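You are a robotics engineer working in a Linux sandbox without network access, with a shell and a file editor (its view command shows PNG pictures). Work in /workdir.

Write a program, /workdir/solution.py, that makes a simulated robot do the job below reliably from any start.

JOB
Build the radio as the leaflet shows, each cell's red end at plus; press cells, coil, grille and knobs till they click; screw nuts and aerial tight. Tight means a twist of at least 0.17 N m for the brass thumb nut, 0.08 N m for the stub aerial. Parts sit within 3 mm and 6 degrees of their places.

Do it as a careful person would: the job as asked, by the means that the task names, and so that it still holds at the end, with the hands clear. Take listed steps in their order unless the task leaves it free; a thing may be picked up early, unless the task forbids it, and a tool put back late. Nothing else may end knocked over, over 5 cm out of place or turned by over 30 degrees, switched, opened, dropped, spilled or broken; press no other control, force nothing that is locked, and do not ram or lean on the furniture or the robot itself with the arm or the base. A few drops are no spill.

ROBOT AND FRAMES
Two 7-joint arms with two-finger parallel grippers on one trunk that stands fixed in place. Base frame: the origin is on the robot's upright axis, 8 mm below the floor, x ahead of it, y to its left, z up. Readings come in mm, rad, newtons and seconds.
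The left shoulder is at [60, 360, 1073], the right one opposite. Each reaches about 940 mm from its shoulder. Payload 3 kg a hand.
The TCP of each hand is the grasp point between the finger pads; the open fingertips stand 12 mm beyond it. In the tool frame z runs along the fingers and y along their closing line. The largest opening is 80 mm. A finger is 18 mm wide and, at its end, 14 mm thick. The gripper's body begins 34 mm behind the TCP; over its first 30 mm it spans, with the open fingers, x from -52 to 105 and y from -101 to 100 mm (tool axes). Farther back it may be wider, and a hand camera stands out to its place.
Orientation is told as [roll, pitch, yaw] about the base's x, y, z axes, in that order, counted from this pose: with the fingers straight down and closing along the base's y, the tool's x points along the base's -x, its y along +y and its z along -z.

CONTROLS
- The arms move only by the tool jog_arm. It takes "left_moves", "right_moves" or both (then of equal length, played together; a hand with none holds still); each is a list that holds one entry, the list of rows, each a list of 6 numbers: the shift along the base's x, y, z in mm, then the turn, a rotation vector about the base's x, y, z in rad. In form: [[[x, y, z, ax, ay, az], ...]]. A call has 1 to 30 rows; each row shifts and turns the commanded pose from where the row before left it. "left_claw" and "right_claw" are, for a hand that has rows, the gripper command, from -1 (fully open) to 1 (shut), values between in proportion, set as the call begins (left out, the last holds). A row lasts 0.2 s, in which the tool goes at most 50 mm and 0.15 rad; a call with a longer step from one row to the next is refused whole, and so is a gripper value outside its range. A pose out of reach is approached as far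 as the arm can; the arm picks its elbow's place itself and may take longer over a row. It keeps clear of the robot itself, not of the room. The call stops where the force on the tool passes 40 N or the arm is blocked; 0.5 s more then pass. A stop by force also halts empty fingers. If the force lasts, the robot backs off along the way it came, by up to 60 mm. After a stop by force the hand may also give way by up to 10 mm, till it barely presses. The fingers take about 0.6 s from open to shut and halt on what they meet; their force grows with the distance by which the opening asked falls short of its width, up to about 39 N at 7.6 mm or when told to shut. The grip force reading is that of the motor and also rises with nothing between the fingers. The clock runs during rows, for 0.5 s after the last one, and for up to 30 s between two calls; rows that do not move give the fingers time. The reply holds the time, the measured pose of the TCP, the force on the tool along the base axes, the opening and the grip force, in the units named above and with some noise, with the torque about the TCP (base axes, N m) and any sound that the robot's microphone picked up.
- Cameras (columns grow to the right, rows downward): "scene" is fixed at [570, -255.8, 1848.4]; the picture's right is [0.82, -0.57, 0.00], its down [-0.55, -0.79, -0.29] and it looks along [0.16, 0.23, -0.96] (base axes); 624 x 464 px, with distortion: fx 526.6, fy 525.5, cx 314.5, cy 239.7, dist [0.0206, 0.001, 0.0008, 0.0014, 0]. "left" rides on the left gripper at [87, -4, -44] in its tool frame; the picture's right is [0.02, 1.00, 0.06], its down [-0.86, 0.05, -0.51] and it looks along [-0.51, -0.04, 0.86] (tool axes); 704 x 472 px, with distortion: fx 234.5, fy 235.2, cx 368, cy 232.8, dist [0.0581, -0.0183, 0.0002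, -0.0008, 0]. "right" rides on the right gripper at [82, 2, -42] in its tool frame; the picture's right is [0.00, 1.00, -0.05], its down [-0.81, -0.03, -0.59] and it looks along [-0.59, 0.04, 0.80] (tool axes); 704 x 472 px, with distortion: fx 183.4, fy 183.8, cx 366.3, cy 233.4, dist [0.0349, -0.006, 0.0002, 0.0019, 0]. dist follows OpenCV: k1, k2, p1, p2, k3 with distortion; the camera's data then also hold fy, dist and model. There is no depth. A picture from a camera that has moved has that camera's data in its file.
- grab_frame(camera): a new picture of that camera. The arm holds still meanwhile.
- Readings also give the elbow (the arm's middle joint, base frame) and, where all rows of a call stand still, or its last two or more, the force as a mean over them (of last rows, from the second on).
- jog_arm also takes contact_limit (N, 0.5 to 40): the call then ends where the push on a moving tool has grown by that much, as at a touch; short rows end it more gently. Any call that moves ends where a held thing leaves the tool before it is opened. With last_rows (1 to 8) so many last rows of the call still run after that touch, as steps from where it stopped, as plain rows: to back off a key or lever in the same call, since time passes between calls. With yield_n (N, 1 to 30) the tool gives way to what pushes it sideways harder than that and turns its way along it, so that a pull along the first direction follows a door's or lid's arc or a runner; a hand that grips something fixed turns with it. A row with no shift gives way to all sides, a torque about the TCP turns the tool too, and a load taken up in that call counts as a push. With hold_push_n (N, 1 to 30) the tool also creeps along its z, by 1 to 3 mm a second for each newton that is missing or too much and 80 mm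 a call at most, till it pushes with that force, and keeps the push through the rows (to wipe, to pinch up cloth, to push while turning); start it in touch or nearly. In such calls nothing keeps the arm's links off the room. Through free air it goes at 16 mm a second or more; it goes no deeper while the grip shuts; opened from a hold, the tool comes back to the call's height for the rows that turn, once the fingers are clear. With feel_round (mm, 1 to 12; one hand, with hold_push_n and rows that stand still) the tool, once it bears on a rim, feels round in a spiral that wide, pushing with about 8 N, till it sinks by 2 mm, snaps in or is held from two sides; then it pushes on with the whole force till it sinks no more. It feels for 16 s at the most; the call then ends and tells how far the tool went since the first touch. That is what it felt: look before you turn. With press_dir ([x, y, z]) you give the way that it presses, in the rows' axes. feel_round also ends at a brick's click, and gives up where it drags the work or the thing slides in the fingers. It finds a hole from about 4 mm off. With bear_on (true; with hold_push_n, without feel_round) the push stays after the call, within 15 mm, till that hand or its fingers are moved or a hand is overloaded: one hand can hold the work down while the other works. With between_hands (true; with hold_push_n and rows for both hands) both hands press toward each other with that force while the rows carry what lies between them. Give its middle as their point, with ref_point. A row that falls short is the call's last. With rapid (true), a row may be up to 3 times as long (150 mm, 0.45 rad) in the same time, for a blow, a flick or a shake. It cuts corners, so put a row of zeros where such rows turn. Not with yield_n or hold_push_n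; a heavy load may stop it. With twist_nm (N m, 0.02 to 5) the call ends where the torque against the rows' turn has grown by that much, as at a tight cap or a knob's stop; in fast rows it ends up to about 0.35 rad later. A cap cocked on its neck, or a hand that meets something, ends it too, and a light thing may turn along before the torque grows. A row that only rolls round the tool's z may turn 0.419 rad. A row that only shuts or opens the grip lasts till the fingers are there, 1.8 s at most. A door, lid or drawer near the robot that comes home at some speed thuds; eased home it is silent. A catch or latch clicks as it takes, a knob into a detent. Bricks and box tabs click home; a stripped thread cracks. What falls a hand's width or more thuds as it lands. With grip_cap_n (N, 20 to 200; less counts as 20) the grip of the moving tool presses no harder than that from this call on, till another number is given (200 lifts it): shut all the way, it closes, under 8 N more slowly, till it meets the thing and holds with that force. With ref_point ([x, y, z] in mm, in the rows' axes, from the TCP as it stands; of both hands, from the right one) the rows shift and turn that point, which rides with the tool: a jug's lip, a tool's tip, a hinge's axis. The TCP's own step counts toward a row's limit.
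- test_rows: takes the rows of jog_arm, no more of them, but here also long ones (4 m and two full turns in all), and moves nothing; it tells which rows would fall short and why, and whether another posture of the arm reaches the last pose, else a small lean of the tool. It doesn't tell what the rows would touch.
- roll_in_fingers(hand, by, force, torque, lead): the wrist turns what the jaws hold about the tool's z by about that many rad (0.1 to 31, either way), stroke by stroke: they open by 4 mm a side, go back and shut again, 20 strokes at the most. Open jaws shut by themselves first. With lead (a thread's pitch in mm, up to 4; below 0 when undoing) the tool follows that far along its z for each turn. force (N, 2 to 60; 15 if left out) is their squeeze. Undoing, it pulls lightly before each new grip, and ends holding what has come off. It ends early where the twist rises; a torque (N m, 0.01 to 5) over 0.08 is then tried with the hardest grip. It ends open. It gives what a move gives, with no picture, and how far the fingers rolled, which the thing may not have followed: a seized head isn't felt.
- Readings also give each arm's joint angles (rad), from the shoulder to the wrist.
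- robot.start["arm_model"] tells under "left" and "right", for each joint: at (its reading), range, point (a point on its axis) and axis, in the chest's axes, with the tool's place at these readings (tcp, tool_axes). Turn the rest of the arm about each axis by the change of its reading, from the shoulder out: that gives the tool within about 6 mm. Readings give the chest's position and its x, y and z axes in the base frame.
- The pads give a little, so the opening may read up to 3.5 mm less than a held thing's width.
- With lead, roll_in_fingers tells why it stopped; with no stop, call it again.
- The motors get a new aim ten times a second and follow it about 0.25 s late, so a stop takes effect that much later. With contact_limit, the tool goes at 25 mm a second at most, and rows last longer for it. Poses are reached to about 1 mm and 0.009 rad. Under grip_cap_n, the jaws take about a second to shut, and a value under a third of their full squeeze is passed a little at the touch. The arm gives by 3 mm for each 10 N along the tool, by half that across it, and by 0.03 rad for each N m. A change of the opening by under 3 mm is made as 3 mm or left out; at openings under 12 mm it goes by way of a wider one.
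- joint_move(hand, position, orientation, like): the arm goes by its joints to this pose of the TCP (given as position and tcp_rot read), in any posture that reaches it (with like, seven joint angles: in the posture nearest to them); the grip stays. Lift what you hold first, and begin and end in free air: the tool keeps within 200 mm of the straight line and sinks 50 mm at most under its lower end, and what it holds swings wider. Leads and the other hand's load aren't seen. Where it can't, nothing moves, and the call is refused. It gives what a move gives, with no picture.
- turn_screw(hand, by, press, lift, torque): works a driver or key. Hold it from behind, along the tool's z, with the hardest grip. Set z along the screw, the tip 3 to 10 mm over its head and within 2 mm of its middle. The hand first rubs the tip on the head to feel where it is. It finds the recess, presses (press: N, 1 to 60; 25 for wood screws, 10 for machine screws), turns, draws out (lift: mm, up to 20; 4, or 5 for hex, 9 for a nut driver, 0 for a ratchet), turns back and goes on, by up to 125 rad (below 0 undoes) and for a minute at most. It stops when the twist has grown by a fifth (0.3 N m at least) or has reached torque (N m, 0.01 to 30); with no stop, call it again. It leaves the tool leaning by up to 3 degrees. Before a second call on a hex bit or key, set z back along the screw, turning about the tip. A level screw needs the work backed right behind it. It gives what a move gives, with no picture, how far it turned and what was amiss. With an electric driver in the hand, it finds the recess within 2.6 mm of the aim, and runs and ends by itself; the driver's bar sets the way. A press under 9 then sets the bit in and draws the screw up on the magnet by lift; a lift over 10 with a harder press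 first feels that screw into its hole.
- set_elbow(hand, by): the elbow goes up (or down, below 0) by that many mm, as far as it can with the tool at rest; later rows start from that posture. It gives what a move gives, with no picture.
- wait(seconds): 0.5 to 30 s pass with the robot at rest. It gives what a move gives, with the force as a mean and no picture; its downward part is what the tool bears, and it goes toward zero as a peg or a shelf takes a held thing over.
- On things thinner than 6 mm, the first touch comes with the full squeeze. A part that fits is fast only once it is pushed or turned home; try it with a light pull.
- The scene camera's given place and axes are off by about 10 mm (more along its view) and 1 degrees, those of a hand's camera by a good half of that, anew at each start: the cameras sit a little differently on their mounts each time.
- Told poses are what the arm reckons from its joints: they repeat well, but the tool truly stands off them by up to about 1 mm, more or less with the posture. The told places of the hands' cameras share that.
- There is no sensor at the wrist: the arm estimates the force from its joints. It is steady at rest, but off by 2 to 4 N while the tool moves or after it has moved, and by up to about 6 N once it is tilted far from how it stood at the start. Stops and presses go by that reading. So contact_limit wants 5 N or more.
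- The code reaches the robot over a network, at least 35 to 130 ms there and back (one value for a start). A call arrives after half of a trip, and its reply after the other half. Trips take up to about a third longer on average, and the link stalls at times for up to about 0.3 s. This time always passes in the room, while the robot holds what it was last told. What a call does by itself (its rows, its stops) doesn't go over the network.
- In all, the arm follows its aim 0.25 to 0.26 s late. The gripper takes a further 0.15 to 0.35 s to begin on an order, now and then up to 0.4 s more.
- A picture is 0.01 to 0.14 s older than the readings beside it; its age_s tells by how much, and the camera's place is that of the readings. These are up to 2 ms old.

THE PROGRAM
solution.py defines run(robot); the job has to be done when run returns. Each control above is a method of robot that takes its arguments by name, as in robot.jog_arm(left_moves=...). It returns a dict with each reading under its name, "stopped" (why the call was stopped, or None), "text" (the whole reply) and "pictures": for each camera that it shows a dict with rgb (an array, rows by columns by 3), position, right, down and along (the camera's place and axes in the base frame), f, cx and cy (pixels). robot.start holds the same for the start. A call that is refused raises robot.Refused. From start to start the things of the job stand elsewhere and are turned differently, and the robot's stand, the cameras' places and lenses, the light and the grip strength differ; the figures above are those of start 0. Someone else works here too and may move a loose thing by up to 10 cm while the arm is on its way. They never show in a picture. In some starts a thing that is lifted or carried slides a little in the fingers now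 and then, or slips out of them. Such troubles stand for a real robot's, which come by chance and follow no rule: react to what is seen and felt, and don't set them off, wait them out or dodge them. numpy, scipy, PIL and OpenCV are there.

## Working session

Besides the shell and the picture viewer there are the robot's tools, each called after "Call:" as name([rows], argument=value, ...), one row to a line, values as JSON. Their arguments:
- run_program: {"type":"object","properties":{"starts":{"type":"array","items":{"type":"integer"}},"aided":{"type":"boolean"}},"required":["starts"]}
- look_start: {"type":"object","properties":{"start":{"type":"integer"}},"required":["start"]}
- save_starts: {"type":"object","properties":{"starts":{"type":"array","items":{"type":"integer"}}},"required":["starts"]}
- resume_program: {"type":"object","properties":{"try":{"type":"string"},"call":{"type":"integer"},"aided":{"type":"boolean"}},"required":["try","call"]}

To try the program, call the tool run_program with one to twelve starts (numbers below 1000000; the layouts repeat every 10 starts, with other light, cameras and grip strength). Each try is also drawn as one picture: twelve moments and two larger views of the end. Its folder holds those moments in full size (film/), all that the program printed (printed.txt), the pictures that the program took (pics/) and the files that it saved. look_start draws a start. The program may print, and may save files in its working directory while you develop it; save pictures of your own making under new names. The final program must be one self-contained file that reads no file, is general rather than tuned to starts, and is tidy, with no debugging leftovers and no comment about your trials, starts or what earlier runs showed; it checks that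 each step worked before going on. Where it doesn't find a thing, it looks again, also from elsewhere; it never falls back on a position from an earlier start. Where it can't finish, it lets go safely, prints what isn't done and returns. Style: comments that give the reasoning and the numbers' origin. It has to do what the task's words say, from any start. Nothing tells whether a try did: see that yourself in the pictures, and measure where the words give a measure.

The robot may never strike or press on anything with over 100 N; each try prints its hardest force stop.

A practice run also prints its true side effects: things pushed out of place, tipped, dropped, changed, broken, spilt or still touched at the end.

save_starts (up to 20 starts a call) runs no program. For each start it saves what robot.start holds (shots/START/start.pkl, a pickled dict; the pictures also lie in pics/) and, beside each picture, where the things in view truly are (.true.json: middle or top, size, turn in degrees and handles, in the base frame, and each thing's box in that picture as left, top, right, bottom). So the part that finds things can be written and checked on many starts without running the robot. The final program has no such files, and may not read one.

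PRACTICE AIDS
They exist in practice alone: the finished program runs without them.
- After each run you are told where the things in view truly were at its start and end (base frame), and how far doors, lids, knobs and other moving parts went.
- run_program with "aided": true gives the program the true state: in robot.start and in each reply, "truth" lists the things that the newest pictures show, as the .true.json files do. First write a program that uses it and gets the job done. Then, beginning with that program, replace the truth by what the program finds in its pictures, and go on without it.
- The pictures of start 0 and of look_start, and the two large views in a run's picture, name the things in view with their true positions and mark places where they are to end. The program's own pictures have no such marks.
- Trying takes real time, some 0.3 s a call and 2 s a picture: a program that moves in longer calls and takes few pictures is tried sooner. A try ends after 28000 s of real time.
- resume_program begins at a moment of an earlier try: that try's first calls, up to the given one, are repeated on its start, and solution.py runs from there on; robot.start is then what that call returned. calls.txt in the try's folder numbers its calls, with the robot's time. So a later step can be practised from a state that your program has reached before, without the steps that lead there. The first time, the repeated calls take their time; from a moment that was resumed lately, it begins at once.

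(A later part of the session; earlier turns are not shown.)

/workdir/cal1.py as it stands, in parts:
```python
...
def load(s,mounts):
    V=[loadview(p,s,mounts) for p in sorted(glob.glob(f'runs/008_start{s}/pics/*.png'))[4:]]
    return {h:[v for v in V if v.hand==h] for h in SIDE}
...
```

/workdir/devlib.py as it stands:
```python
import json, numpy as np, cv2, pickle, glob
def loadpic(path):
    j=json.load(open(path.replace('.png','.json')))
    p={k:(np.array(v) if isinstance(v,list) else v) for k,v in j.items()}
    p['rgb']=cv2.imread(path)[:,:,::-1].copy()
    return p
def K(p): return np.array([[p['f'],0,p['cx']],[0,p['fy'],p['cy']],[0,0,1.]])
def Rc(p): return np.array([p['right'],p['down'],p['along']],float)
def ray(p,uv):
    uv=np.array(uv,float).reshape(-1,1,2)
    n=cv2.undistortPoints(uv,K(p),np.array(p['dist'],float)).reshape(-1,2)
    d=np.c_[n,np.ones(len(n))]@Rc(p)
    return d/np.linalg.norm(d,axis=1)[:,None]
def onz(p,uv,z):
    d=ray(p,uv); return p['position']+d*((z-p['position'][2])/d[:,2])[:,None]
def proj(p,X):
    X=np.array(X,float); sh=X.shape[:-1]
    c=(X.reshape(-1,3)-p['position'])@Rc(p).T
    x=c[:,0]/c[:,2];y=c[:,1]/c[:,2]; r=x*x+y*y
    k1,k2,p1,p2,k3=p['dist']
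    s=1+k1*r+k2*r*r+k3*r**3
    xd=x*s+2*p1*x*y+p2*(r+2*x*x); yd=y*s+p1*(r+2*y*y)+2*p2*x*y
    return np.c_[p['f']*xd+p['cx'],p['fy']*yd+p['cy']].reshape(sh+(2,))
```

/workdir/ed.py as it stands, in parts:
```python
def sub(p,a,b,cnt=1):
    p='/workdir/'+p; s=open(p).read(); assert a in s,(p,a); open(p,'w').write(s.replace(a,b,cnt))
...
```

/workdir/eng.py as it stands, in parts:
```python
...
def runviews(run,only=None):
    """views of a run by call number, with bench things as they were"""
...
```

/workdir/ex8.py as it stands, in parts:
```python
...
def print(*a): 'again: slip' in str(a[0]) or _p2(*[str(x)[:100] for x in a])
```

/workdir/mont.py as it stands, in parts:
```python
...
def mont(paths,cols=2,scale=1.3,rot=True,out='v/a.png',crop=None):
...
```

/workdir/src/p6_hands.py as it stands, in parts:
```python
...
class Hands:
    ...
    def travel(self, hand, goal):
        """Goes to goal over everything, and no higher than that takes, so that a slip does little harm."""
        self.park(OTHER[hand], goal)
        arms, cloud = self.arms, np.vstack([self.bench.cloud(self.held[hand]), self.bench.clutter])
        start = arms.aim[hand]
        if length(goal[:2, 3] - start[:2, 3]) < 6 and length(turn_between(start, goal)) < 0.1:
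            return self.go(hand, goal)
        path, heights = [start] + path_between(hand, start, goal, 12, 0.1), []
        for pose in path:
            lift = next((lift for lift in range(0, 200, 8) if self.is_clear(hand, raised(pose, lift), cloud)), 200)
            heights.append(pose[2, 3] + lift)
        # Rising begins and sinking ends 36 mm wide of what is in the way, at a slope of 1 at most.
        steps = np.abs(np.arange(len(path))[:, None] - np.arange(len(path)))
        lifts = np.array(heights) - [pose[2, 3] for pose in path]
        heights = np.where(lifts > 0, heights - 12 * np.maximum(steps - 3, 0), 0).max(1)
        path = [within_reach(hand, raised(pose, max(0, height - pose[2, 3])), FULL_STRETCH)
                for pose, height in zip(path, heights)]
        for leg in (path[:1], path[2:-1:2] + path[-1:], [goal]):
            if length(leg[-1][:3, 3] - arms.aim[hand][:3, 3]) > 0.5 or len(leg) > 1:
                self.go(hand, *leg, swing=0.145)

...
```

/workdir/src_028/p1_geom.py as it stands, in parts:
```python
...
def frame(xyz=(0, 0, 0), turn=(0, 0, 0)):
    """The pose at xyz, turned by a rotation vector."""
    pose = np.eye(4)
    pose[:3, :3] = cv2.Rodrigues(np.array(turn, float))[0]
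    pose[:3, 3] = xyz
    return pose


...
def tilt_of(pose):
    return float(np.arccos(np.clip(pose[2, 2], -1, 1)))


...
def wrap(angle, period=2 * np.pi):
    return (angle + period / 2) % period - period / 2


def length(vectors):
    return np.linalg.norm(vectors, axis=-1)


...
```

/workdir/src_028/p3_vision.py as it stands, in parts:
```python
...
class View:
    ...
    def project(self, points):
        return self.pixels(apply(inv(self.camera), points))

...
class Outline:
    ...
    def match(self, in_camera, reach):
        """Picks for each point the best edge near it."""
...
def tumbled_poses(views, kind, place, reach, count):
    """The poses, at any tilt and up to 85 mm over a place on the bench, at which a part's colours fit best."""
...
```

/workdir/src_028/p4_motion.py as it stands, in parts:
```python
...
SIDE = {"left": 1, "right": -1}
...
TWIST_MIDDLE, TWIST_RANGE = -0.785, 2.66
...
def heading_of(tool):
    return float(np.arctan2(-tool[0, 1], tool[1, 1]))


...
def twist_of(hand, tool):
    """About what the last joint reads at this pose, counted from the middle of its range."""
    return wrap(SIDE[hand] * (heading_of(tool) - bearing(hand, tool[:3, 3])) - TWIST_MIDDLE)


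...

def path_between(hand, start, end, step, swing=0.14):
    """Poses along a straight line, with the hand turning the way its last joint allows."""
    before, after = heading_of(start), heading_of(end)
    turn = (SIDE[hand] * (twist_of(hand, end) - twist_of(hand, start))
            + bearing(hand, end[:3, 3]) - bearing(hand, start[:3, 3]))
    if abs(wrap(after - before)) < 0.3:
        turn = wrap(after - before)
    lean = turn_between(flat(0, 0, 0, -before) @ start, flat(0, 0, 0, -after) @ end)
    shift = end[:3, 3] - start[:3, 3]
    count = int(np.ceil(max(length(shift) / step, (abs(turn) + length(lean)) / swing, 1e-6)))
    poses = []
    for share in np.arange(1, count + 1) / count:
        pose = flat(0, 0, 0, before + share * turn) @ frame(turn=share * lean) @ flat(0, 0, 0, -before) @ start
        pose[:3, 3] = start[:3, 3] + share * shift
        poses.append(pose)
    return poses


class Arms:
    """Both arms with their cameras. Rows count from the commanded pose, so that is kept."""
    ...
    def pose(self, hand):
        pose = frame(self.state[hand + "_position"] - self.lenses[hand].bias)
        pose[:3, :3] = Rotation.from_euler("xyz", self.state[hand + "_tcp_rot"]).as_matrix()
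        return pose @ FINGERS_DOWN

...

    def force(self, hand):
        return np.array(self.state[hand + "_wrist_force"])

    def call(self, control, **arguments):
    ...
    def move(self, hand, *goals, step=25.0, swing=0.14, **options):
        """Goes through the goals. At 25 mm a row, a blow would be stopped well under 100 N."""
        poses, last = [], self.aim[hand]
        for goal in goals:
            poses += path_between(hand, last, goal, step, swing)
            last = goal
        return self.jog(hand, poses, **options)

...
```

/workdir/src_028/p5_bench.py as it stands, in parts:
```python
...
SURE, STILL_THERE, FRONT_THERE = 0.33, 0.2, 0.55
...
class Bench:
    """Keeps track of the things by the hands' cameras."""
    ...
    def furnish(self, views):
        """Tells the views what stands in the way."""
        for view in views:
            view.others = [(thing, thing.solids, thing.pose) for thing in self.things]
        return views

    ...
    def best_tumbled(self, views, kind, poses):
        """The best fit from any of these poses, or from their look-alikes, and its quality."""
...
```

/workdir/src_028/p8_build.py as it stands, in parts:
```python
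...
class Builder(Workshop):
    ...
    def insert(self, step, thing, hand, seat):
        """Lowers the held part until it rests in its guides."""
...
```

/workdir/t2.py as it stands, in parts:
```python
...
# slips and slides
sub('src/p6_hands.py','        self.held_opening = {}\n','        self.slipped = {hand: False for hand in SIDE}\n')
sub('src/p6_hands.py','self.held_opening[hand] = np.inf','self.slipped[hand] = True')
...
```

```bash
cd /workdir && python3 - <<'E'
from ed import *
sub('src/p4_motion.py','''def path_between(hand, start, end, step, swing=0.14):
    """Poses along a straight line, with the hand turning the way its last joint allows."""
    before, after = heading_of(start), heading_of(end)
    turn = (SIDE[hand] * (twist_of(hand, end) - twist_of(hand, start))
''','''def path_between(hand, start, end, step, swing=0.14, twist=0.0):
    """Poses along a straight line, with the hand turning the way its last joint allows.

    The two ends of that joint's range give nearly the same pose; twist, its reading at the start, tells them apart.
    """
    before, after = heading_of(start), heading_of(end)
    turn = (SIDE[hand] * (twist_of(hand, end) - twist - wrap(twist_of(hand, start) - twist))
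''')
sub('src/p4_motion.py','''    def force(self, hand):
        return np.array(self.state[hand + "_wrist_force"])
''','''    def twist(self, hand):
        return self.state[hand + "_joint angles"][6] - TWIST_MIDDLE
''')
sub('src/p4_motion.py','''            poses += path_between(hand, last, goal, step, swing)
''','''            poses += path_between(hand, last, goal, step, swing, 0 if poses else self.twist(hand))
''')
sub('src/p6_hands.py','path_between(hand, start, goal, 12, 0.1)','path_between(hand, start, goal, 12, 0.1, arms.twist(hand))')
E
grep -n "\.force(" src/*; python3 - <<'E'
import sys; sys.path.insert(0,'/workdir')
import os; os.chdir('/workdir')
from eng import *
import pickle
for s in (0,1,2,3):
    d=pickle.load(open(f'shots/{s}/start.pkl','rb'))
    class Rb: start=d
    A=Arms(Rb)
    print([(round(A.twist(h),2),round(twist_of(h,A.pose(h)),2)) for h in SIDE])
E
grep -n "#" runs/029_start1207/log.txt | grep -v "REVIEW\|radio \[" | sed -n '/DROP choke/,$p' | cut -c1-170 | head -70
```

```text
[(0.96, 0.97), (1.13, 1.15)]
[(0.81, 0.81), (1.19, 1.17)]
[(0.92, 0.92), (1.13, 1.15)]
[(0.83, 0.84), (1.12, 1.11)]
410:   # [315] !! DROP choke 4/4
449:   # [351] FIND choke [715.0, -203.0, 733.0] True 0.85 at [725.5, -161.5, 736.0] tilt 0.07
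450:   # [351] STEP choke cpu 33
451:   # [351] SHIFT choke [725.0, -162.0, 736.0]
452:   # [351] take choke right [725.0, -162.0, 736.0] lean 0.0 -0.0 [7.0, -0.2, 22.0]
457:   # [355] refit choke [-0.1, -0.1, -0.0] 0.83 at [725.4, -161.6, 736.0] tilt 0.07
461:   # [358] refit choke [-1.2, -1.0, 0.4] 0.7 at [724.2, -162.6, 736.4] tilt 0.03
462:   # [358] refit choke [-0.3, -0.4, 0.3] 0.78 at [723.9, -163.0, 736.7] tilt 0.02
468:   # [363] took 24 23.8
474:   # [368] hold [-0.2, -0.1, -0.1] [0.001, -0.001, 0.002] [0.63, 0.63, 0.64]
479:   # [372] shifted to [704.0, -240.0, 733.0]
480:   # [372] take choke right [704.0, -240.0, 733.0] lean -0.0 -0.0 [4.0, 0.0, 26.0]
485:   # [376] refit choke [0.3, -0.1, -0.1] 0.72
489:   # [379] refit choke [-0.2, 0.3, 0.0] 0.74
490:   # [379] refit choke [-0.0, -0.2, 0.1] 0.74
495:   # [383] took 24 23.7
498:   # [385] !! Trying again: the right arm was stopped: stopped in row 9 (right hand): the held thing left the tool
536:   # [420] FIND choke [713.0, -203.0, 733.0] True 0.7 at [722.0, -167.2, 744.8] tilt 0.47
537:   # [420] STEP choke cpu 44
538:   # [420] SHIFT choke [722.0, -167.0, 745.0]
539:   # [420] take choke right [722.0, -167.0, 745.0] lean -0.48 -0.1 [-5.9, -0.9, 21.7]
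544:   # [424] refit choke [0.6, -0.7, -0.4] 0.76 at [722.6, -167.9, 744.4] tilt 0.46
549:   # [428] refit choke [-0.2, -1.0, 0.4] 0.68 at [722.3, -168.9, 744.8] tilt 0.51
550:   # [428] refit choke [0.4, -0.3, 0.2] 0.74 at [722.7, -169.3, 745.0] tilt 0.51
554:   # [431] !! Trying again: the fingers met something on the way down to the choke.
577:   # [452] refit choke [0.3, -0.1, -0.8] 0.19 at [723.0, -169.4, 744.3] tilt 0.48
591:   # [464] FIND choke [723.0, -169.0, 733.0] True 0.74 at [712.8, -168.1, 743.8] tilt 0.44
592:   # [464] STEP choke cpu 56
593:   # [464] SHIFT choke [713.0, -168.0, 744.0]
594:   # [464] take choke right [713.0, -168.0, 744.0] lean -0.36 -0.0 [6.0, 0.8, 21.7]
599:   # [468] refit choke [-0.1, -0.8, -0.1] 0.75 at [712.7, -168.9, 743.7] tilt 0.44
604:   # [472] refit choke [-0.3, -0.4, 0.6] 0.75 at [712.5, -169.3, 744.4] tilt 0.46
605:   # [472] refit choke [0.2, -0.3, 0.3] 0.76 at [712.6, -169.5, 744.7] tilt 0.46
609:   # [475] !! Trying again: the fingers met something on the way down to the choke.
633:   # [496] STEP choke cpu 61
634:   # [496] SHIFT choke [712.0, -169.0, 744.0]
635:   # [496] take choke right [712.0, -169.0, 744.0] lean -0.35 0.0 [6.0, 0.7, 21.7]
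640:   # [500] refit choke [0.1, -0.0, -0.1] 0.78 at [712.4, -169.4, 744.1] tilt 0.43
645:   # [504] refit choke [-0.0, -0.4, 0.2] 0.74 at [712.4, -169.8, 744.3] tilt 0.45
646:   # [504] refit choke [0.1, -0.0, 0.0] 0.75 at [712.5, -169.9, 744.3] tilt 0.45
650:   # [507] !! Trying again: the fingers met something on the way down to the choke.
675:   # [529] STEP choke cpu 64
676:   # [529] SHIFT choke [711.0, -170.0, 744.0]
677:   # [529] take choke right [711.0, -170.0, 744.0] lean -0.35 0.0 [6.0, 0.6, 21.8]
682:   # [533] refit choke [0.2, -0.4, -0.3] 0.77 at [711.7, -170.5, 744.2] tilt 0.42
687:   # [537] refit choke [0.5, -0.8, 0.2] 0.77 at [712.2, -171.3, 744.3] tilt 0.43
688:   # [537] refit choke [0.0, -0.1, 0.2] 0.79 at [712.2, -171.4, 744.5] tilt 0.43
692:   # [540] !! Trying again: the fingers met something on the way down to the choke.
716:   # [561] STEP choke cpu 68
717:   # [561] SHIFT choke [711.0, -171.0, 743.0]
718:   # [561] take choke right [711.0, -171.0, 743.0] lean -0.27 0.1 [5.9, 0.6, 21.7]
723:   # [565] refit choke [-0.0, -0.8, -0.6] 0.79 at [711.3, -171.6, 742.3] tilt 0.38
728:   # [569] refit choke [1.9, -0.1, 0.2] 0.77 at [713.2, -171.8, 742.4] tilt 0.36
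729:   # [569] refit choke [0.6, 0.1, -0.0] 0.79 at [713.7, -171.7, 742.4] tilt 0.35
736:   # [575] took 24 23.8
739:   # [577] !! Trying again: the right arm was stopped: stopped in row 8 (right hand): the held thing left the tool
740:   # [577] !! Given up: no attempt worked.
744:   # [580] !! Not fitted: choke, speaker, green board, blue board, front, nut, nut, grille, red knob, white knob, 
```

```bash
cd /workdir && sed -n '551,554p;606,609p;647,650p;689,692p;730,739p' runs/029_start1207/log.txt | cut -c1-260; python3 show.py 029_start1207 428 472 504 569 k=choke,back >/dev/null; cat show.py
```

```text
429 jog_ right 1r [0.0, 0.0, 0.0, 0.0, 0.0, 0.0] {'right_claw': 0.1} -> 639.4 j[0.3, 1.3, 0.3] [737.8, -154.7, 804.0] rpy [0.298, 0.463, 1.635] F [-1.7, 2.1, 4.6] op 36.0 g 0.1 
430 jog_ right 1r [-4.21, -3.93, 0.0, -0.06, 0.01, 0.01]  -> 640.1 j[0.3, 1.3, 0.3] [734.1, -156.8, 803.4] rpy [0.307, 0.508, 1.651] F [0.1, 4.4, 2.9] op 36.4 g 0.0 
431 jog_ right 12r [-6.06, 2.61, -43.66, 0.0, -0.0, 0.0] {'contact_limit': 7} -> 641.3 j[0.3, 1.3, 0.2] [733.9, -156.9, 803.2] rpy [0.304, 0.515, 1.655] F [-0.9, 3.6, 1.2] op 36.3 g 0.1 stopped in row 3 (right hand): the force on the tool changed by as much as
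   # [431] !! Trying again: the fingers met something on the way down to the choke.
473 jog_ right 1r [0.0, 0.0, 0.0, 0.0, 0.0, 0.0] {'right_claw': 0.1} -> 714.7 j[0.3, 1.1, 0.2] [727.0, -155.9, 800.1] rpy [0.277, 0.351, 1.612] F [-1.0, 1.2, -1.1] op 36.3 g 0.0 
474 jog_ right 1r [-0.19, -0.1, 0.0, -0.02, 0.01, 0.01]  -> 715.5 j[0.3, 1.1, 0.2] [726.7, -156.3, 799.8] rpy [0.286, 0.368, 1.634] F [-0.8, 1.9, -1.7] op 36.3 g 0.0 
475 jog_ right 10r [-10.08, 0.48, -36.6, 0.0, 0.0, 0.0] {'contact_limit': 7} -> 717.0 j[0.3, 1.1, 0.2] [725.3, -156.6, 791.9] rpy [0.285, 0.37, 1.632] F [-0.6, 0.7, -1.0] op 36.3 g 0.1 stopped in row 5 (right hand): the force on the tool changed by as much as 
   # [475] !! Trying again: the fingers met something on the way down to the choke.
505 jog_ right 1r [0.0, 0.0, 0.0, 0.0, 0.0, 0.0] {'right_claw': 0.1} -> 765.2 j[0.2, 1.1, 0.2] [726.8, -158.0, 797.9] rpy [0.262, 0.339, 1.632] F [0.2, 3.2, -2.0] op 36.3 g 0.7 
506 jog_ right 1r [0.15, -0.02, 0.0, -0.02, 0.0, 0.01]  -> 766.0 j[0.2, 1.1, 0.2] [726.8, -157.7, 797.8] rpy [0.27, 0.358, 1.636] F [-0.5, 2.4, -1.2] op 36.1 g 0.1 
507 jog_ right 10r [-9.59, 0.29, -36.78, -0.0, -0.0, -0.0] {'contact_limit': 7} -> 767.4 j[0.2, 1.1, 0.2] [725.6, -157.5, 791.4] rpy [0.267, 0.358, 1.636] F [-1.1, 2.2, -0.8] op 36.3 g 0.0 stopped in row 4 (right hand): the force on the tool changed by as much
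   # [507] !! Trying again: the fingers met something on the way down to the choke.
538 jog_ right 1r [0.0, 0.0, 0.0, 0.0, 0.0, 0.0] {'right_claw': 0.1} -> 819.5 j[0.2, 1.1, 0.3] [724.0, -158.0, 797.2] rpy [0.246, 0.342, 1.62] F [-1.4, 1.3, -2.2] op 36.3 g 0.1 
539 jog_ right 1r [-0.73, -0.32, 0.0, -0.03, -0.02, 0.01]  -> 820.3 j[0.2, 1.1, 0.3] [723.8, -158.2, 796.7] rpy [0.234, 0.37, 1.63] F [-1.7, 1.8, -1.7] op 36.3 g 0.1 
540 jog_ right 10r [-7.82, 0.21, -36.19, 0.0, 0.0, 0.0] {'contact_limit': 7} -> 821.8 j[0.2, 1.1, 0.3] [721.6, -157.4, 789.7] rpy [0.227, 0.372, 1.628] F [-1.6, 1.8, -0.9] op 36.1 g 0.0 stopped in row 5 (right hand): the force on the tool changed by as much as
   # [540] !! Trying again: the fingers met something on the way down to the choke.
570 jog_ right 1r [0.0, 0.0, 0.0, 0.0, 0.0, 0.0] {'right_claw': 0.1} -> 868.8 j[0.1, 0.9, 0.3] [716.3, -159.1, 798.0] rpy [0.127, 0.251, 1.679] F [-1.1, 0.2, -1.8] op 36.3 g 0.1 
571 jog_ right 1r [-3.01, -0.55, 0.0, 0.01, -0.11, -0.03]  -> 869.8 j[0.1, 0.9, 0.3] [713.1, -159.8, 797.8] rpy [0.014, 0.25, 1.625] F [0.2, 1.2, -2.4] op 36.3 g 0.0 
572 jog_ right 9r [-0.54, -0.03, -35.67, -0.0, -0.0, -0.0] {'contact_limit': 7} -> 872.2 j[0.1, 0.9, 0.3] [712.4, -159.8, 761.4] rpy [0.014, 0.25, 1.625] F [-0.8, 0.7, 0.0] op 36.3 g 0.1 
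573 jog_ right 2r [0.45, 0.49, -0.17, -0.0, 0.0, 0.0]  -> 873.1 j[0.1, 0.9, 0.3] [712.3, -159.7, 761.5] rpy [0.014, 0.25, 1.625] F [-0.8, 0.7, -0.1] op 36.3 g 0.1 
574 jog_ right 2r [0.53, 0.41, -0.25, -0.0, 0.0, 0.0]  -> 874.1 j[0.1, 0.9, 0.3] [713.2, -158.9, 760.5] rpy [0.021, 0.255, 1.626] F [-0.9, 0.1, -1.0] op 36.3 g 0.0 
575 jog_ right 1r [0.0, 0.0, 0.0, 0.0, 0.0, 0.0] {'right_claw': 1.0} -> 875.2 j[0.1, 0.9, 0.3] [713.2, -158.8, 760.6] rpy [0.021, 0.255, 1.626] F [-0.9, 0.0, -0.8] op 23.8 g 32.3 
   # [575] took 24 23.8
576 jog_ right 2r [0.0, 0.0, 34.66, 0.0, -0.0, -0.0]  -> 876.4 j[0.1, 0.9, 0.3] [712.8, -159.3, 795.7] rpy [0.021, 0.255, 1.626] F [-1.1, 0.7, -2.0] op 23.8 g 32.5 
577 jog_ right 11r [-6.03, -77.16, -11.57, 0.33, -0.12, -0.71]  -> 878.3 j[-0.1, 0.8, 0.3] [709.7, -210.4, 793.1] rpy [0.003, 0.017, 1.148] F [0.5, 0.9, -1.3] op 0.0 g 23.9 stopped in row 8 (right hand): the held thing left the tool; the commanded pose is now 
   # [577] !! Trying again: the right arm was stopped: stopped in row 8 (right hand): the held thing left the tool
from eng import *; from mont import mont; import sys
def show(run,ns,kinds=None,size=640,cols=3,raw=False,pad=25):
    V=runviews(run); ims=[]
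    for n in ns:
        k=min(V,key=lambda m:abs(m-n)); v=V[k]
        if raw or not v.things: im=cv2.rotate(cv2.imread(v.path),cv2.ROTATE_180); im=cv2.resize(im,None,fx=size/704,fy=size/704,interpolation=cv2.INTER_CUBIC)
        else: im=draw(v,[(t.solids,t.pose) for t in v.things if (t.kind in kinds if kinds else t.held or t.fitted or t.kind=='back')],size,pad)
        cv2.putText(im,str(k),(3,16),0,.6,(0,255,255),2); ims.append(im)
    mont(ims,cols,1,rot=False)
if __name__=='__main__':
    a=sys.argv; o=dict(x.split('=') for x in a[2:] if '=' in x)
    show(a[1],[int(x) for x in a[2:] if '=' not in x],o['k'].split(',') if 'k' in o else None,int(o.get('s',640)),int(o.get('c',3)),'raw' in o,int(o.get('p',25)))
```

View /workdir/v/a.png

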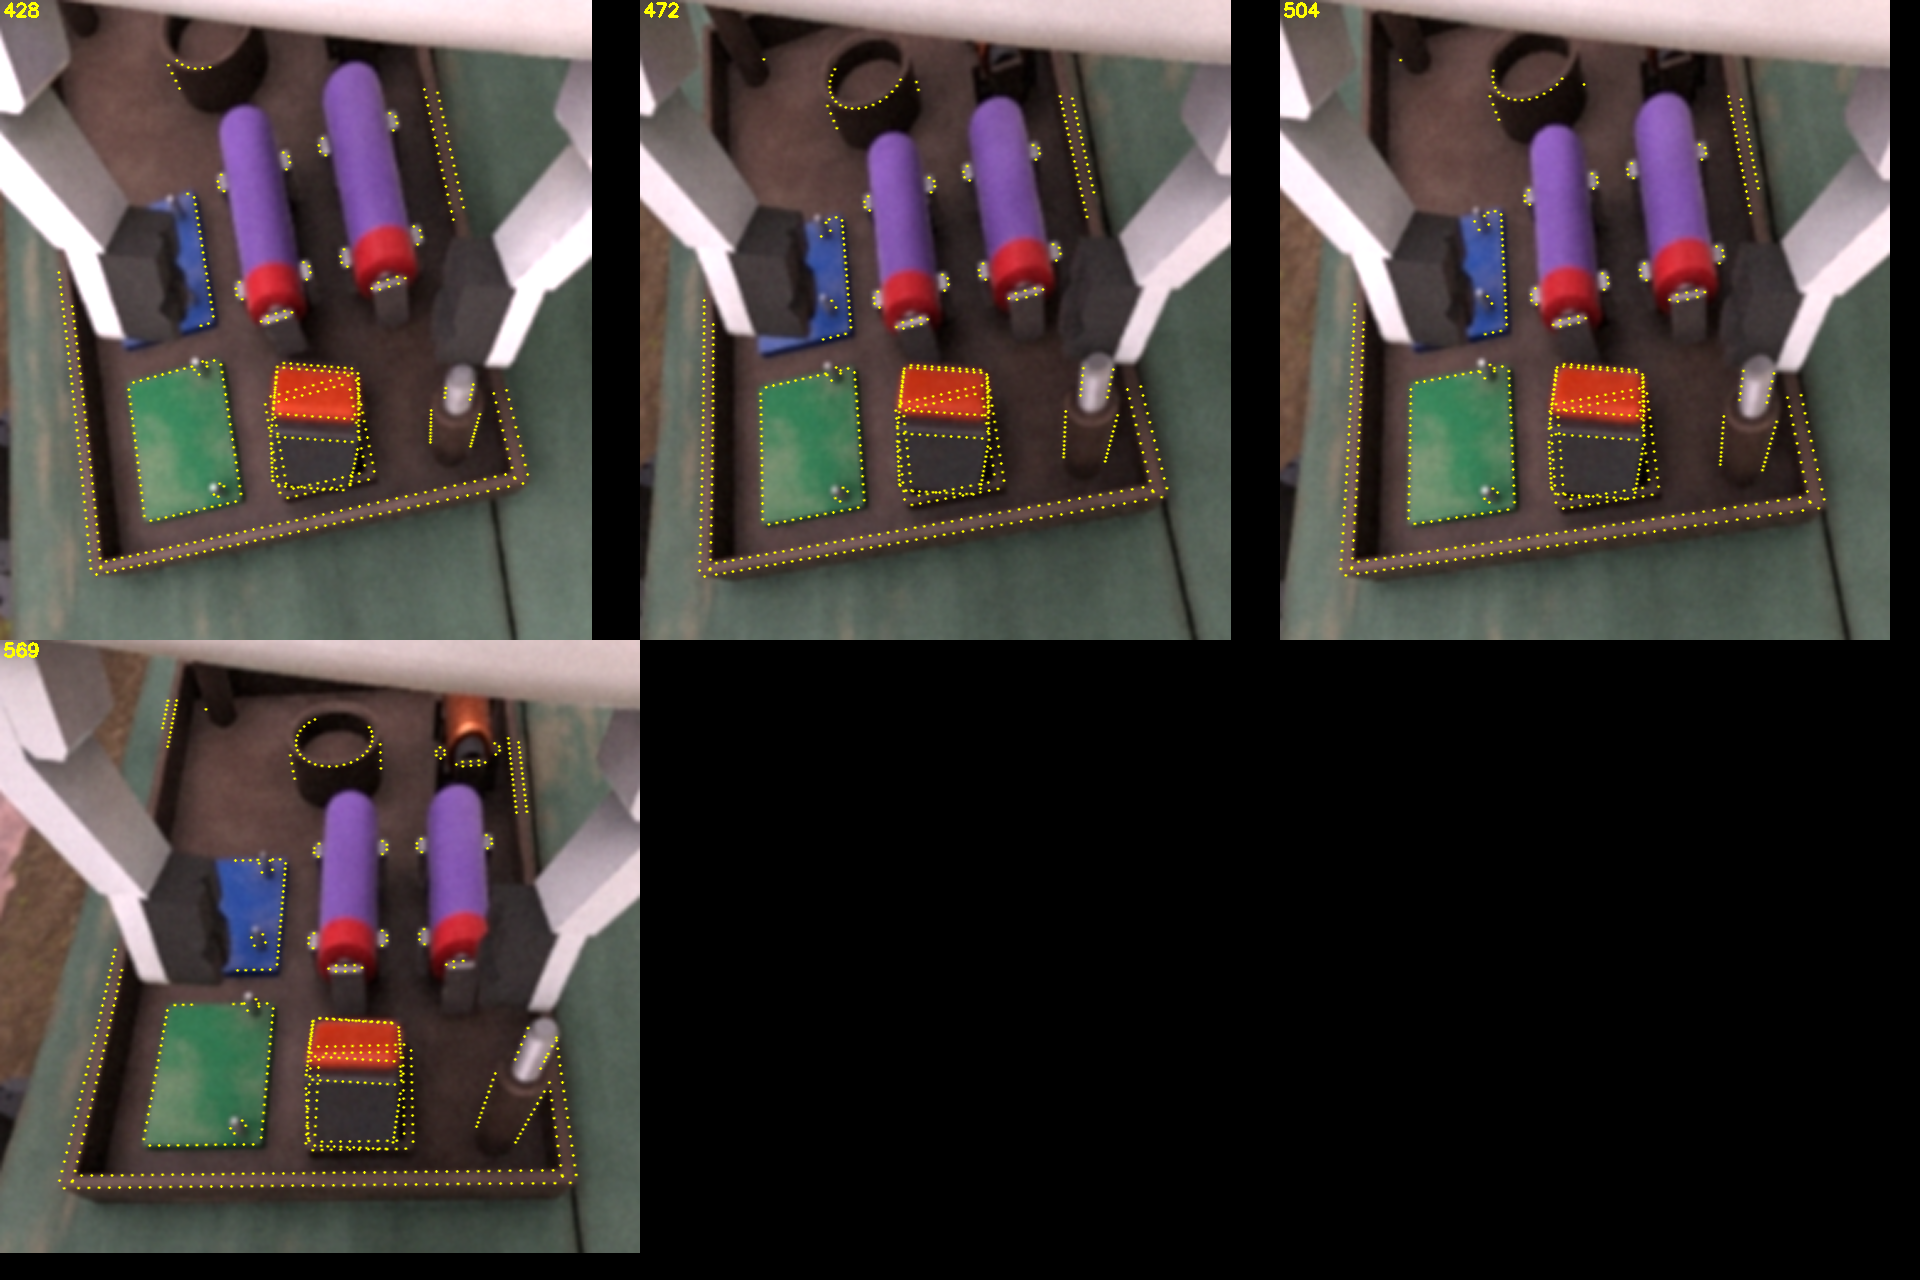

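```bash
cd /workdir && for r in 1206:green 1202:aerial 1200:aerial; do echo == $r; grep "#" runs/029_start${r%:*}/log.txt | grep -v "radio \[" | sed -n "/DROP ${r#*:}/,\$p" | cut -c1-150 | head -12; done; cat tum1.py | head -40
```

```text
== 1206:green
   # [218] !! DROP green board 17/18
   # [241] REVIEW missing ['green board'] new []
   # [253] FIND green board [651.0, -49.0, 736.0] False 0.19 at [644.9, -75.4, 759.2] tilt 1.75
   # [266] FIND green board [715.0, -475.0, 736.0] False 0.16 at [727.1, -474.4, 752.0] tilt 0.75
   # [279] FIND green board [635.0, -110.0, 736.0] False 0.21 at [627.6, -80.0, 767.6] tilt 2.07
   # [279] STEP green board cpu 40
   # [279] !! Trying again: the green board isn't to be seen.
   # [301] REVIEW missing ['green board'] new []
   # [313] FIND green board [720.0, -470.0, 736.0] False 0.18 at [710.2, -491.1, 754.5] tilt 0.98
   # [326] FIND green board [690.0, -385.0, 736.0] False 0.24 at [720.3, -474.7, 773.6] tilt 2.36
   # [326] STEP green board cpu 54
   # [326] !! Trying again: the green board isn't to be seen.
== 1202:aerial
   # [951] !! DROP aerial 13/18
   # [974] REVIEW missing ['aerial'] new []
   # [988] FIND aerial [661.0, 17.0, 737.0] False 0.0 at [617.1, 23.5, 784.9] tilt 1.55
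   # [1001] FIND aerial [970.0, -5.0, 737.0] False 0.37 at [1044.1, 29.3, 751.9] tilt 1.24
   # [1014] FIND aerial [945.0, 135.0, 737.0] False 0.01 at [964.2, 146.1, 789.0] tilt 2.12
   # [1014] STEP aerial cpu 104
   # [1014] !! Trying again: the aerial isn't to be seen.
   # [1035] REVIEW missing ['aerial'] new []
   # [1047] FIND aerial [970.0, -5.0, 737.0] False 0.38 at [1049.6, 16.1, 752.8] tilt 1.26
   # [1060] FIND aerial [945.0, 130.0, 737.0] False 0.07 at [989.0, 97.1, 744.2] tilt 0.82
   # [1060] STEP aerial cpu 115
   # [1060] !! Trying again: the aerial isn't to be seen.
== 1200:aerial
   # [967] !! DROP aerial 14/19
   # [990] REVIEW missing ['aerial'] new []
   # [1002] FIND aerial [696.0, -24.0, 738.0] True 0.53 at [672.8, 32.8, 749.2] tilt 0.61
   # [1002] STEP aerial cpu 83
   # [1002] SHIFT aerial [673.0, 33.0, 749.0]
   # [1002] !! Trying again: there is no way to move the aerial.
   # [1023] refit aerial [-0.1, -0.3, 0.9] 0.37 at [672.7, 32.5, 750.1] tilt 0.63
   # [1023] REVIEW missing [] new []
   # [1023] STEP aerial cpu 97
   # [1023] SHIFT aerial [673.0, 33.0, 750.0]
   # [1023] !! Trying again: there is no way to move the aerial.
   # [1044] REVIEW missing [] new []
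from eng import *; import pickle,sys,time; from mont import mont
ims=[]
for run in sys.argv[1].split(','):
    D=pickle.load(open(glob.glob(f'runs/{run}*/drops.pkl')[0],'rb'))
    known=[];kn2=[]
    for kind,place,ns,truth in D:
        if len(sys.argv)>2 and kind not in sys.argv[2].split(','): continue
        V=runviews(run,ns); views=[V[n] for n in ns]; t0=time.time()
        for v in views: v.others+=known
        P=tumbled_poses(views,kind,place,90,24); t1=time.time()
        b=Bench(None); b.level=views[0].level; b.things=views[0].things+[Thing(k,p) for k,p in kn2]; pose,q=b.best_tumbled(views,kind,P)
        print(run,kind,'mid',np.round(apply(pose,OUTLINES[kind].middle)),'tilt %.2f'%tilt_of(pose),'q %.2f'%q,'t %.1f %.1f'%(t1-t0,time.time()-t1))
        if q>.45: known.append((object(),MODELS[kind],pose)); kn2.append((kind,pose))
        v=max(views,key=lambda v:len(Outline(v,MODELS[kind],pose).points))
        im=draw(v,[(MODELS[kind],pose)],260,30); cv2.putText(im,kind,(3,16),0,.5,(0,255,255),1); ims.append(im)
mont(ims,7,1,rot=False)
```

```bash
cd /workdir && cat > finds.py <<'E'
# finds.py: lists the FIND events of runs, with their 4 views
from eng import *; import sys
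def finds(run):
    d=glob.glob(f'/workdir/runs/{run}*')[0]; out=[]
    K=sorted(int(k[-8:-4]) for k in glob.glob(d+'/view*.pkl'))
    for l in open(d+'/log.txt'):
        m=re.match(r'\s+# \[(\d+)\] FIND (.*?) (\[.*?\]) (True|False) ([\d.]+) at (\[.*?\]) tilt ([\d.]+)',l)
        if m: out.append(dict(run=run,n=int(m[1]),kind=m[2],place=np.array(eval(m[3])),ok=m[4]=='True',q=float(m[5]),at=np.array(eval(m[6])),tilt=float(m[7]),ns=[k for k in K if k<=int(m[1])][-4:]))
    return out
def views_of(f):
    V=runviews(f['run'],f['ns']); views=[V[n] for n in f['ns']]
    b=Bench(None); b.level=views[0].level; b.things=views[0].things
    return b.furnish(views),b
E
python3 - <<'E'
import os; os.chdir('/workdir')
import sys; sys.path.insert(0,'.')
from finds import *; from mont import mont
ims=[]
for run,n in (('029_start1206',253),('029_start1202',988),('029_start1200',1002)):
    f=[f for f in finds(run) if f['n']==n][0]; views,b=views_of(f)
    for v in views:
        im=cv2.imread(v.path); c=v.project(np.array([f['place']+[0,0,30]]))[0].astype(int)
        x0=int(np.clip(c[0]-200,0,304)); y0=int(np.clip(c[1]-150,0,172))
        ims.append(cv2.rotate(im[y0:y0+300,x0:x0+400],cv2.ROTATE_180))
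mont(ims,4,1,rot=False)
E
```

```text
(no output)
```

View /workdir/v/a.png

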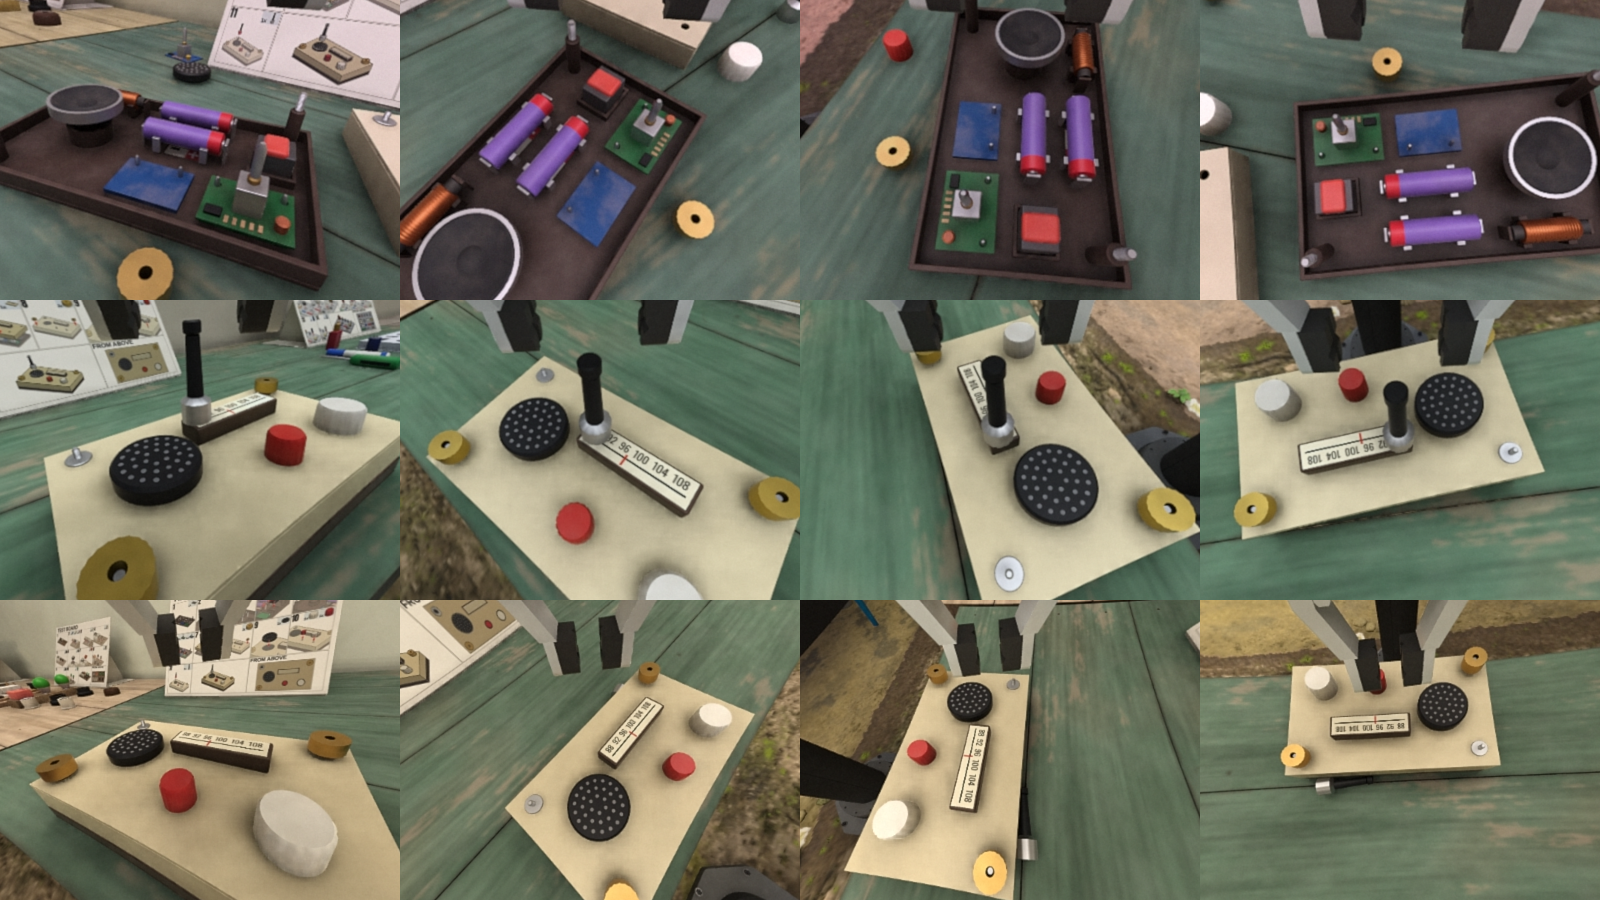

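```bash
cd /workdir
cat > find1.py <<'E'
from finds import *; import time,pickle
from multiprocessing import Pool
def one(f):
    views,b=views_of(f); t0=time.time(); kind=f['kind']
    if hasattr(b,'find_tumbled'): pose,q=b.find_tumbled(views,kind,f['place'])
    else: pose,q=b.best_tumbled(views,kind,tumbled_poses(views,kind,f['place'],90,24))
    return f,pose,q,time.time()-t0
if __name__=='__main__':
    F=[]
    for d in sorted(glob.glob('runs/0[23][0-9]_*')):
        r=d.split('/')[-1]
        if r[:3]<'024' or not os.path.exists(d+'/log.txt') or not glob.glob(d+'/pics/*.png'): continue
        if len(sys.argv)>2 and not any(a in r for a in sys.argv[2:]): continue
        ff=finds(r+'/'); F+=[f for f in ff if f['ok']]+[f for f in ff if not f['ok']][:4]
    old=pickle.load(open('find_base.pkl','rb')) if os.path.exists('find_base.pkl') else {}
    with Pool(2) as p: R=p.map(one,F,1)
    for f,pose,q,t in R:
        o=old.get((f['run'],f['n']),(frame(f['at']),f['q']*f['ok']))
        if (q>SURE)!=(o[1]>SURE) or q>SURE and length(pose[:3,3]-o[0][:3,3])>2.5 or .25<q<.45:
            print(f['run'],f['n'],f['kind'],'old %.2f'%o[1],np.round(o[0][:3,3]),'new %.2f'%q,np.round(pose[:3,3]),'tilt %.2f'%tilt_of(pose))
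    print(len(R),'found',sum(q>SURE for _,_,q,_ in R),'time max %.1f'%max(r[3] for r in R))
    if sys.argv[1]=='save': pickle.dump({**old,**{(f['run'],f['n']):(pose,q) for f,pose,q,t in R}},open('find_base.pkl','wb'))
E
OMP_NUM_THREADS=1 timeout 560 python3 -u find1.py save; cat src/p1_geom.py | sed -n '60,213p'
```

```text
def unit(vectors):
    return vectors / (length(vectors)[..., None] + 1e-12)


def spaced(low, high, step):
    """Middles of equal pieces, each about a step long."""
    count = max(1, int(round((high - low) / step)))
    return low + (np.arange(count) + 0.5) * (high - low) / count


# ---------------------------------------------------------------- solids


class Solid:
    """A box, or a round body about its z, with its foot on z = 0 of its own frame.

    size is the half width along x and y; a round body's size is its radius at foot and top.
    paint names the colour of side and top. edges tells which edges show well in pictures:
    t the top ones, s the upright ones or a round body's outline, f those at the foot, and
    n only the near half of the top (a hole, whose far wall blurs its rim).
    """

    def __init__(self, pose, size, height, is_round, paint, edges):
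        self.pose, self.back = pose, inv(pose)
        self.size, self.height = np.array(size, float), float(height)
        self.is_round, self.edges = is_round, edges
        self.paint = paint if isinstance(paint, tuple) else (paint, paint)
        self.middle = apply(pose, (0, 0, height / 2))
        self.radius = np.hypot(max(size) if is_round else np.hypot(*size), height / 2)

    def rim(self, level, step):
        """Points round the foot (level 0) or top (level 1), with their outward directions."""
        if self.is_round:
            radius = self.size[0] + level * (self.size[1] - self.size[0])
            angles = spaced(0, 2 * np.pi, min(0.6, step / radius))
            outward = np.c_[np.cos(angles), np.sin(angles), 0 * angles]
            return outward * radius + UP * level * self.height, outward
        points, outward = [], []
        for axis, sign in itertools.product((0, 1), (-1, 1)):
            # Blur rounds off the corners, so the last 0.8 mm of an edge is left out.
            reach = max(self.size[1 - axis] - 0.8, 0.01)
            along = spaced(-reach, reach, step)
            normal = np.eye(3)[axis] * sign
            points.append(normal * self.size[axis] + np.outer(along, np.eye(3)[1 - axis]))
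            outward.append(np.tile(normal, (len(along), 1)))
        return np.vstack(points) + UP * level * self.height, np.vstack(outward)

    def edge_points(self, eye, step):
        """Points on the edges as seen from eye, and the edges' directions there."""
        eye = apply(self.back, eye)
        points, ways = [np.zeros((0, 3))], [np.zeros((0, 3))]
        for code, level in (("t", 1), ("f", 0), ("n", 1)):
            if code in self.edges:
                rim, outward = self.rim(level, step)
                keep = np.sum((eye - rim) * outward, 1) > (-5 if code == "n" else -np.inf)
                points.append(rim[keep])
                ways.append(np.cross(UP, outward[keep]))
        if "s" in self.edges:
            levels = spaced(0.08, 0.92, step / self.height)[:, None]
            for foot, top in self.upright_edges(eye):
                points.append(foot + levels * (top - foot))
                ways.append(np.tile(unit(top - foot), (len(levels), 1)))
        return apply(self.pose, np.vstack(points)), np.vstack(ways) @ self.pose[:3, :3].T

    def upright_edges(self, eye):
        lift = UP * self.height
        if not self.is_round:
            feet = [np.r_[self.size * signs, 0] for signs in itertools.product((-1, 1), repeat=2)]
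            return [(foot, foot + lift) for foot in feet]
        # The outline of a cone runs where the view grazes it.
        widening = (self.size[1] - self.size[0]) / self.height
        graze = (self.size[0] + widening * eye[2]) / (np.hypot(eye[0], eye[1]) + 1e-9)
        if abs(graze) >= 1:
            return []
        angles = np.arctan2(eye[1], eye[0]) + np.arccos(graze) * np.array([-1, 1])
        outward = np.c_[np.cos(angles), np.sin(angles), 0 * angles]
        return [(way * self.size[0], way * self.size[1] + lift) for way in outward]

    def face_points(self, step):
        """Points spread over the faces, their outward directions, and whether they lie on the top."""
        wide = (max(self.size),) * 2 if self.is_round else self.size
        grid = np.array([(x, y, 0) for x in spaced(-wide[0], wide[0], step)
                         for y in spaced(-wide[1], wide[1], step)])
        foot, top = (grid[length(grid) < radius] if self.is_round else grid for radius in self.size)
        faces = [(top + UP * self.height, 0 * top + UP)]
        if self.height > 0.5:
            faces += [(foot, 0 * foot - UP)]
        if self.height > 2:
            faces += [self.rim(level, step) for level in spaced(0, 1, step / self.height)]
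        points, outward = (np.vstack(column) for column in zip(*faces))
        return apply(self.pose, points), outward @ self.pose[:3, :3].T, np.arange(len(points)) < len(top)

    def blocks(self, eye, points, margin=-0.2):
        """Whether the solid, grown by margin, stands between eye and each point."""
        start = apply(self.back, eye) - UP * self.height / 2
        way = (points - eye) @ self.pose[:3, :3] + 1e-9
        half = np.r_[self.size, self.height / 2] + margin
        if self.is_round:
            half[:2] = self.size.min() + margin
        if half.min() <= 0:
            return np.zeros(len(points), bool)
        first, second = (-half - start) / way, (half - start) / way
        enter, leave = np.minimum(first, second), np.maximum(first, second)
        if self.is_round:
            square = np.sum(way[:, :2] ** 2, 1)
            nearest = -(way[:, :2] @ start[:2]) / square
            room = nearest ** 2 - (start[:2] @ start[:2] - half[0] ** 2) / square
            chord = np.where(room > 0, np.sqrt(np.abs(room)), -1.0)
            enter[:, :2], leave[:, :2] = (nearest - chord)[:, None], (nearest + chord)[:, None]
        return np.maximum(enter.max(1), 0) < np.minimum(leave.min(1), 1)

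    def distance(self, points):
        """How far each point lies outside the solid (below 0: inside)."""
        local = apply(self.back, points)
        upward = np.abs(local[:, 2] - self.height / 2) - self.height / 2
        if self.is_round:
            beyond = np.c_[length(local[:, :2]) - self.size.max(), upward]
        else:
            beyond = np.c_[np.abs(local[:, :2]) - self.size, upward]
        return length(np.maximum(beyond, 0)) + np.minimum(beyond.max(1), 0)


def box(x, y, wide, deep, foot, top, paint=None, edges=""):
    return Solid(frame((x, y, foot)), (wide / 2, deep / 2), top - foot, False, paint, edges)


def disc(x, y, diameter, foot, top, paint=None, edges=""):
    """An upright round body; with two diameters (foot, top) it is a cone."""
    radii = np.ones(2) * diameter / 2
    return Solid(frame((x, y, foot)), radii, top - foot, True, paint, edges)


def socket(diameter):
    """The mouth of a hole in a part's underside."""
    return Solid(frame(turn=(np.pi, 0, 0)), (diameter / 2,) * 2, 0.1, True, None, "n")


def rod(start, end, diameter, paint=None, edges=""):
    """A round body that lies along the x axis."""
    pose = frame((start, 0, 0), (0, np.pi / 2, 0))
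    return Solid(pose, (diameter / 2,) * 2, end - start, True, paint, edges)


def hidden(solids, eye, points, margin=-0.2):
    """Whether any of the solids hides each point from eye."""
    covered = np.zeros(len(points), bool)
    sight = unit(points - eye)
    for solid in solids:
        toward = solid.middle - eye
        passing = toward @ toward - (sight @ toward) ** 2
        near = np.flatnonzero(~covered & (passing < (solid.radius + abs(margin) * 2) ** 2))
        if len(near):
            covered[near] = solid.blocks(eye, points[near], margin)
    return coveredTraceback (most recent call last):
  File "/workdir/find1.py", line 14, in <module>
    ff=finds(r+'/'); F+=[f for f in ff if f['ok']]+[f for f in ff if not f['ok']][:4]
  File "/workdir/finds.py", line 6, in finds
    for l in open(d+'/log.txt'):
             ~~~~^^^^^^^^^^^^^^
NotADirectoryError: [Errno 20] Not a directory: '/workdir/runs/024_start1100/view0055.pkl/log.txt'
```

```bash
cd /workdir && sed -i "s/ff=finds(r+'\/')/ff=finds(r)/" find1.py && OMP_NUM_THREADS=1 timeout 560 python3 -u find1.py save
```

```text
024_start1103 462 nut old 0.78 [ 816. -106.  732.] new 0.71 [ 816. -106.  751.] tilt 3.13
029_start1200 1002 aerial old 0.53 [673.  33. 749.] new 0.34 [672.  47. 756.] tilt 0.74
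029_start1202 882 white knob old 0.64 [624. -66. 796.] new 0.00 [646. -62. 770.] tilt 2.12
029_start1202 1106 aerial old 0.35 [1051.   10.  748.] new 0.25 [1044.   31.  750.] tilt 1.19
029_start1202 988 aerial old 0.00 [617.  24. 785.] new 0.29 [657.  71. 742.] tilt 0.68
029_start1207 180 coil old 0.40 [ 742. -312.  740.] new 0.37 [ 742. -312.  740.] tilt 0.11
029_start1209 637 grille old 0.43 [734. 145. 780.] new 0.43 [734. 145. 780.] tilt 0.02
68 found 56 time max 14.0
```

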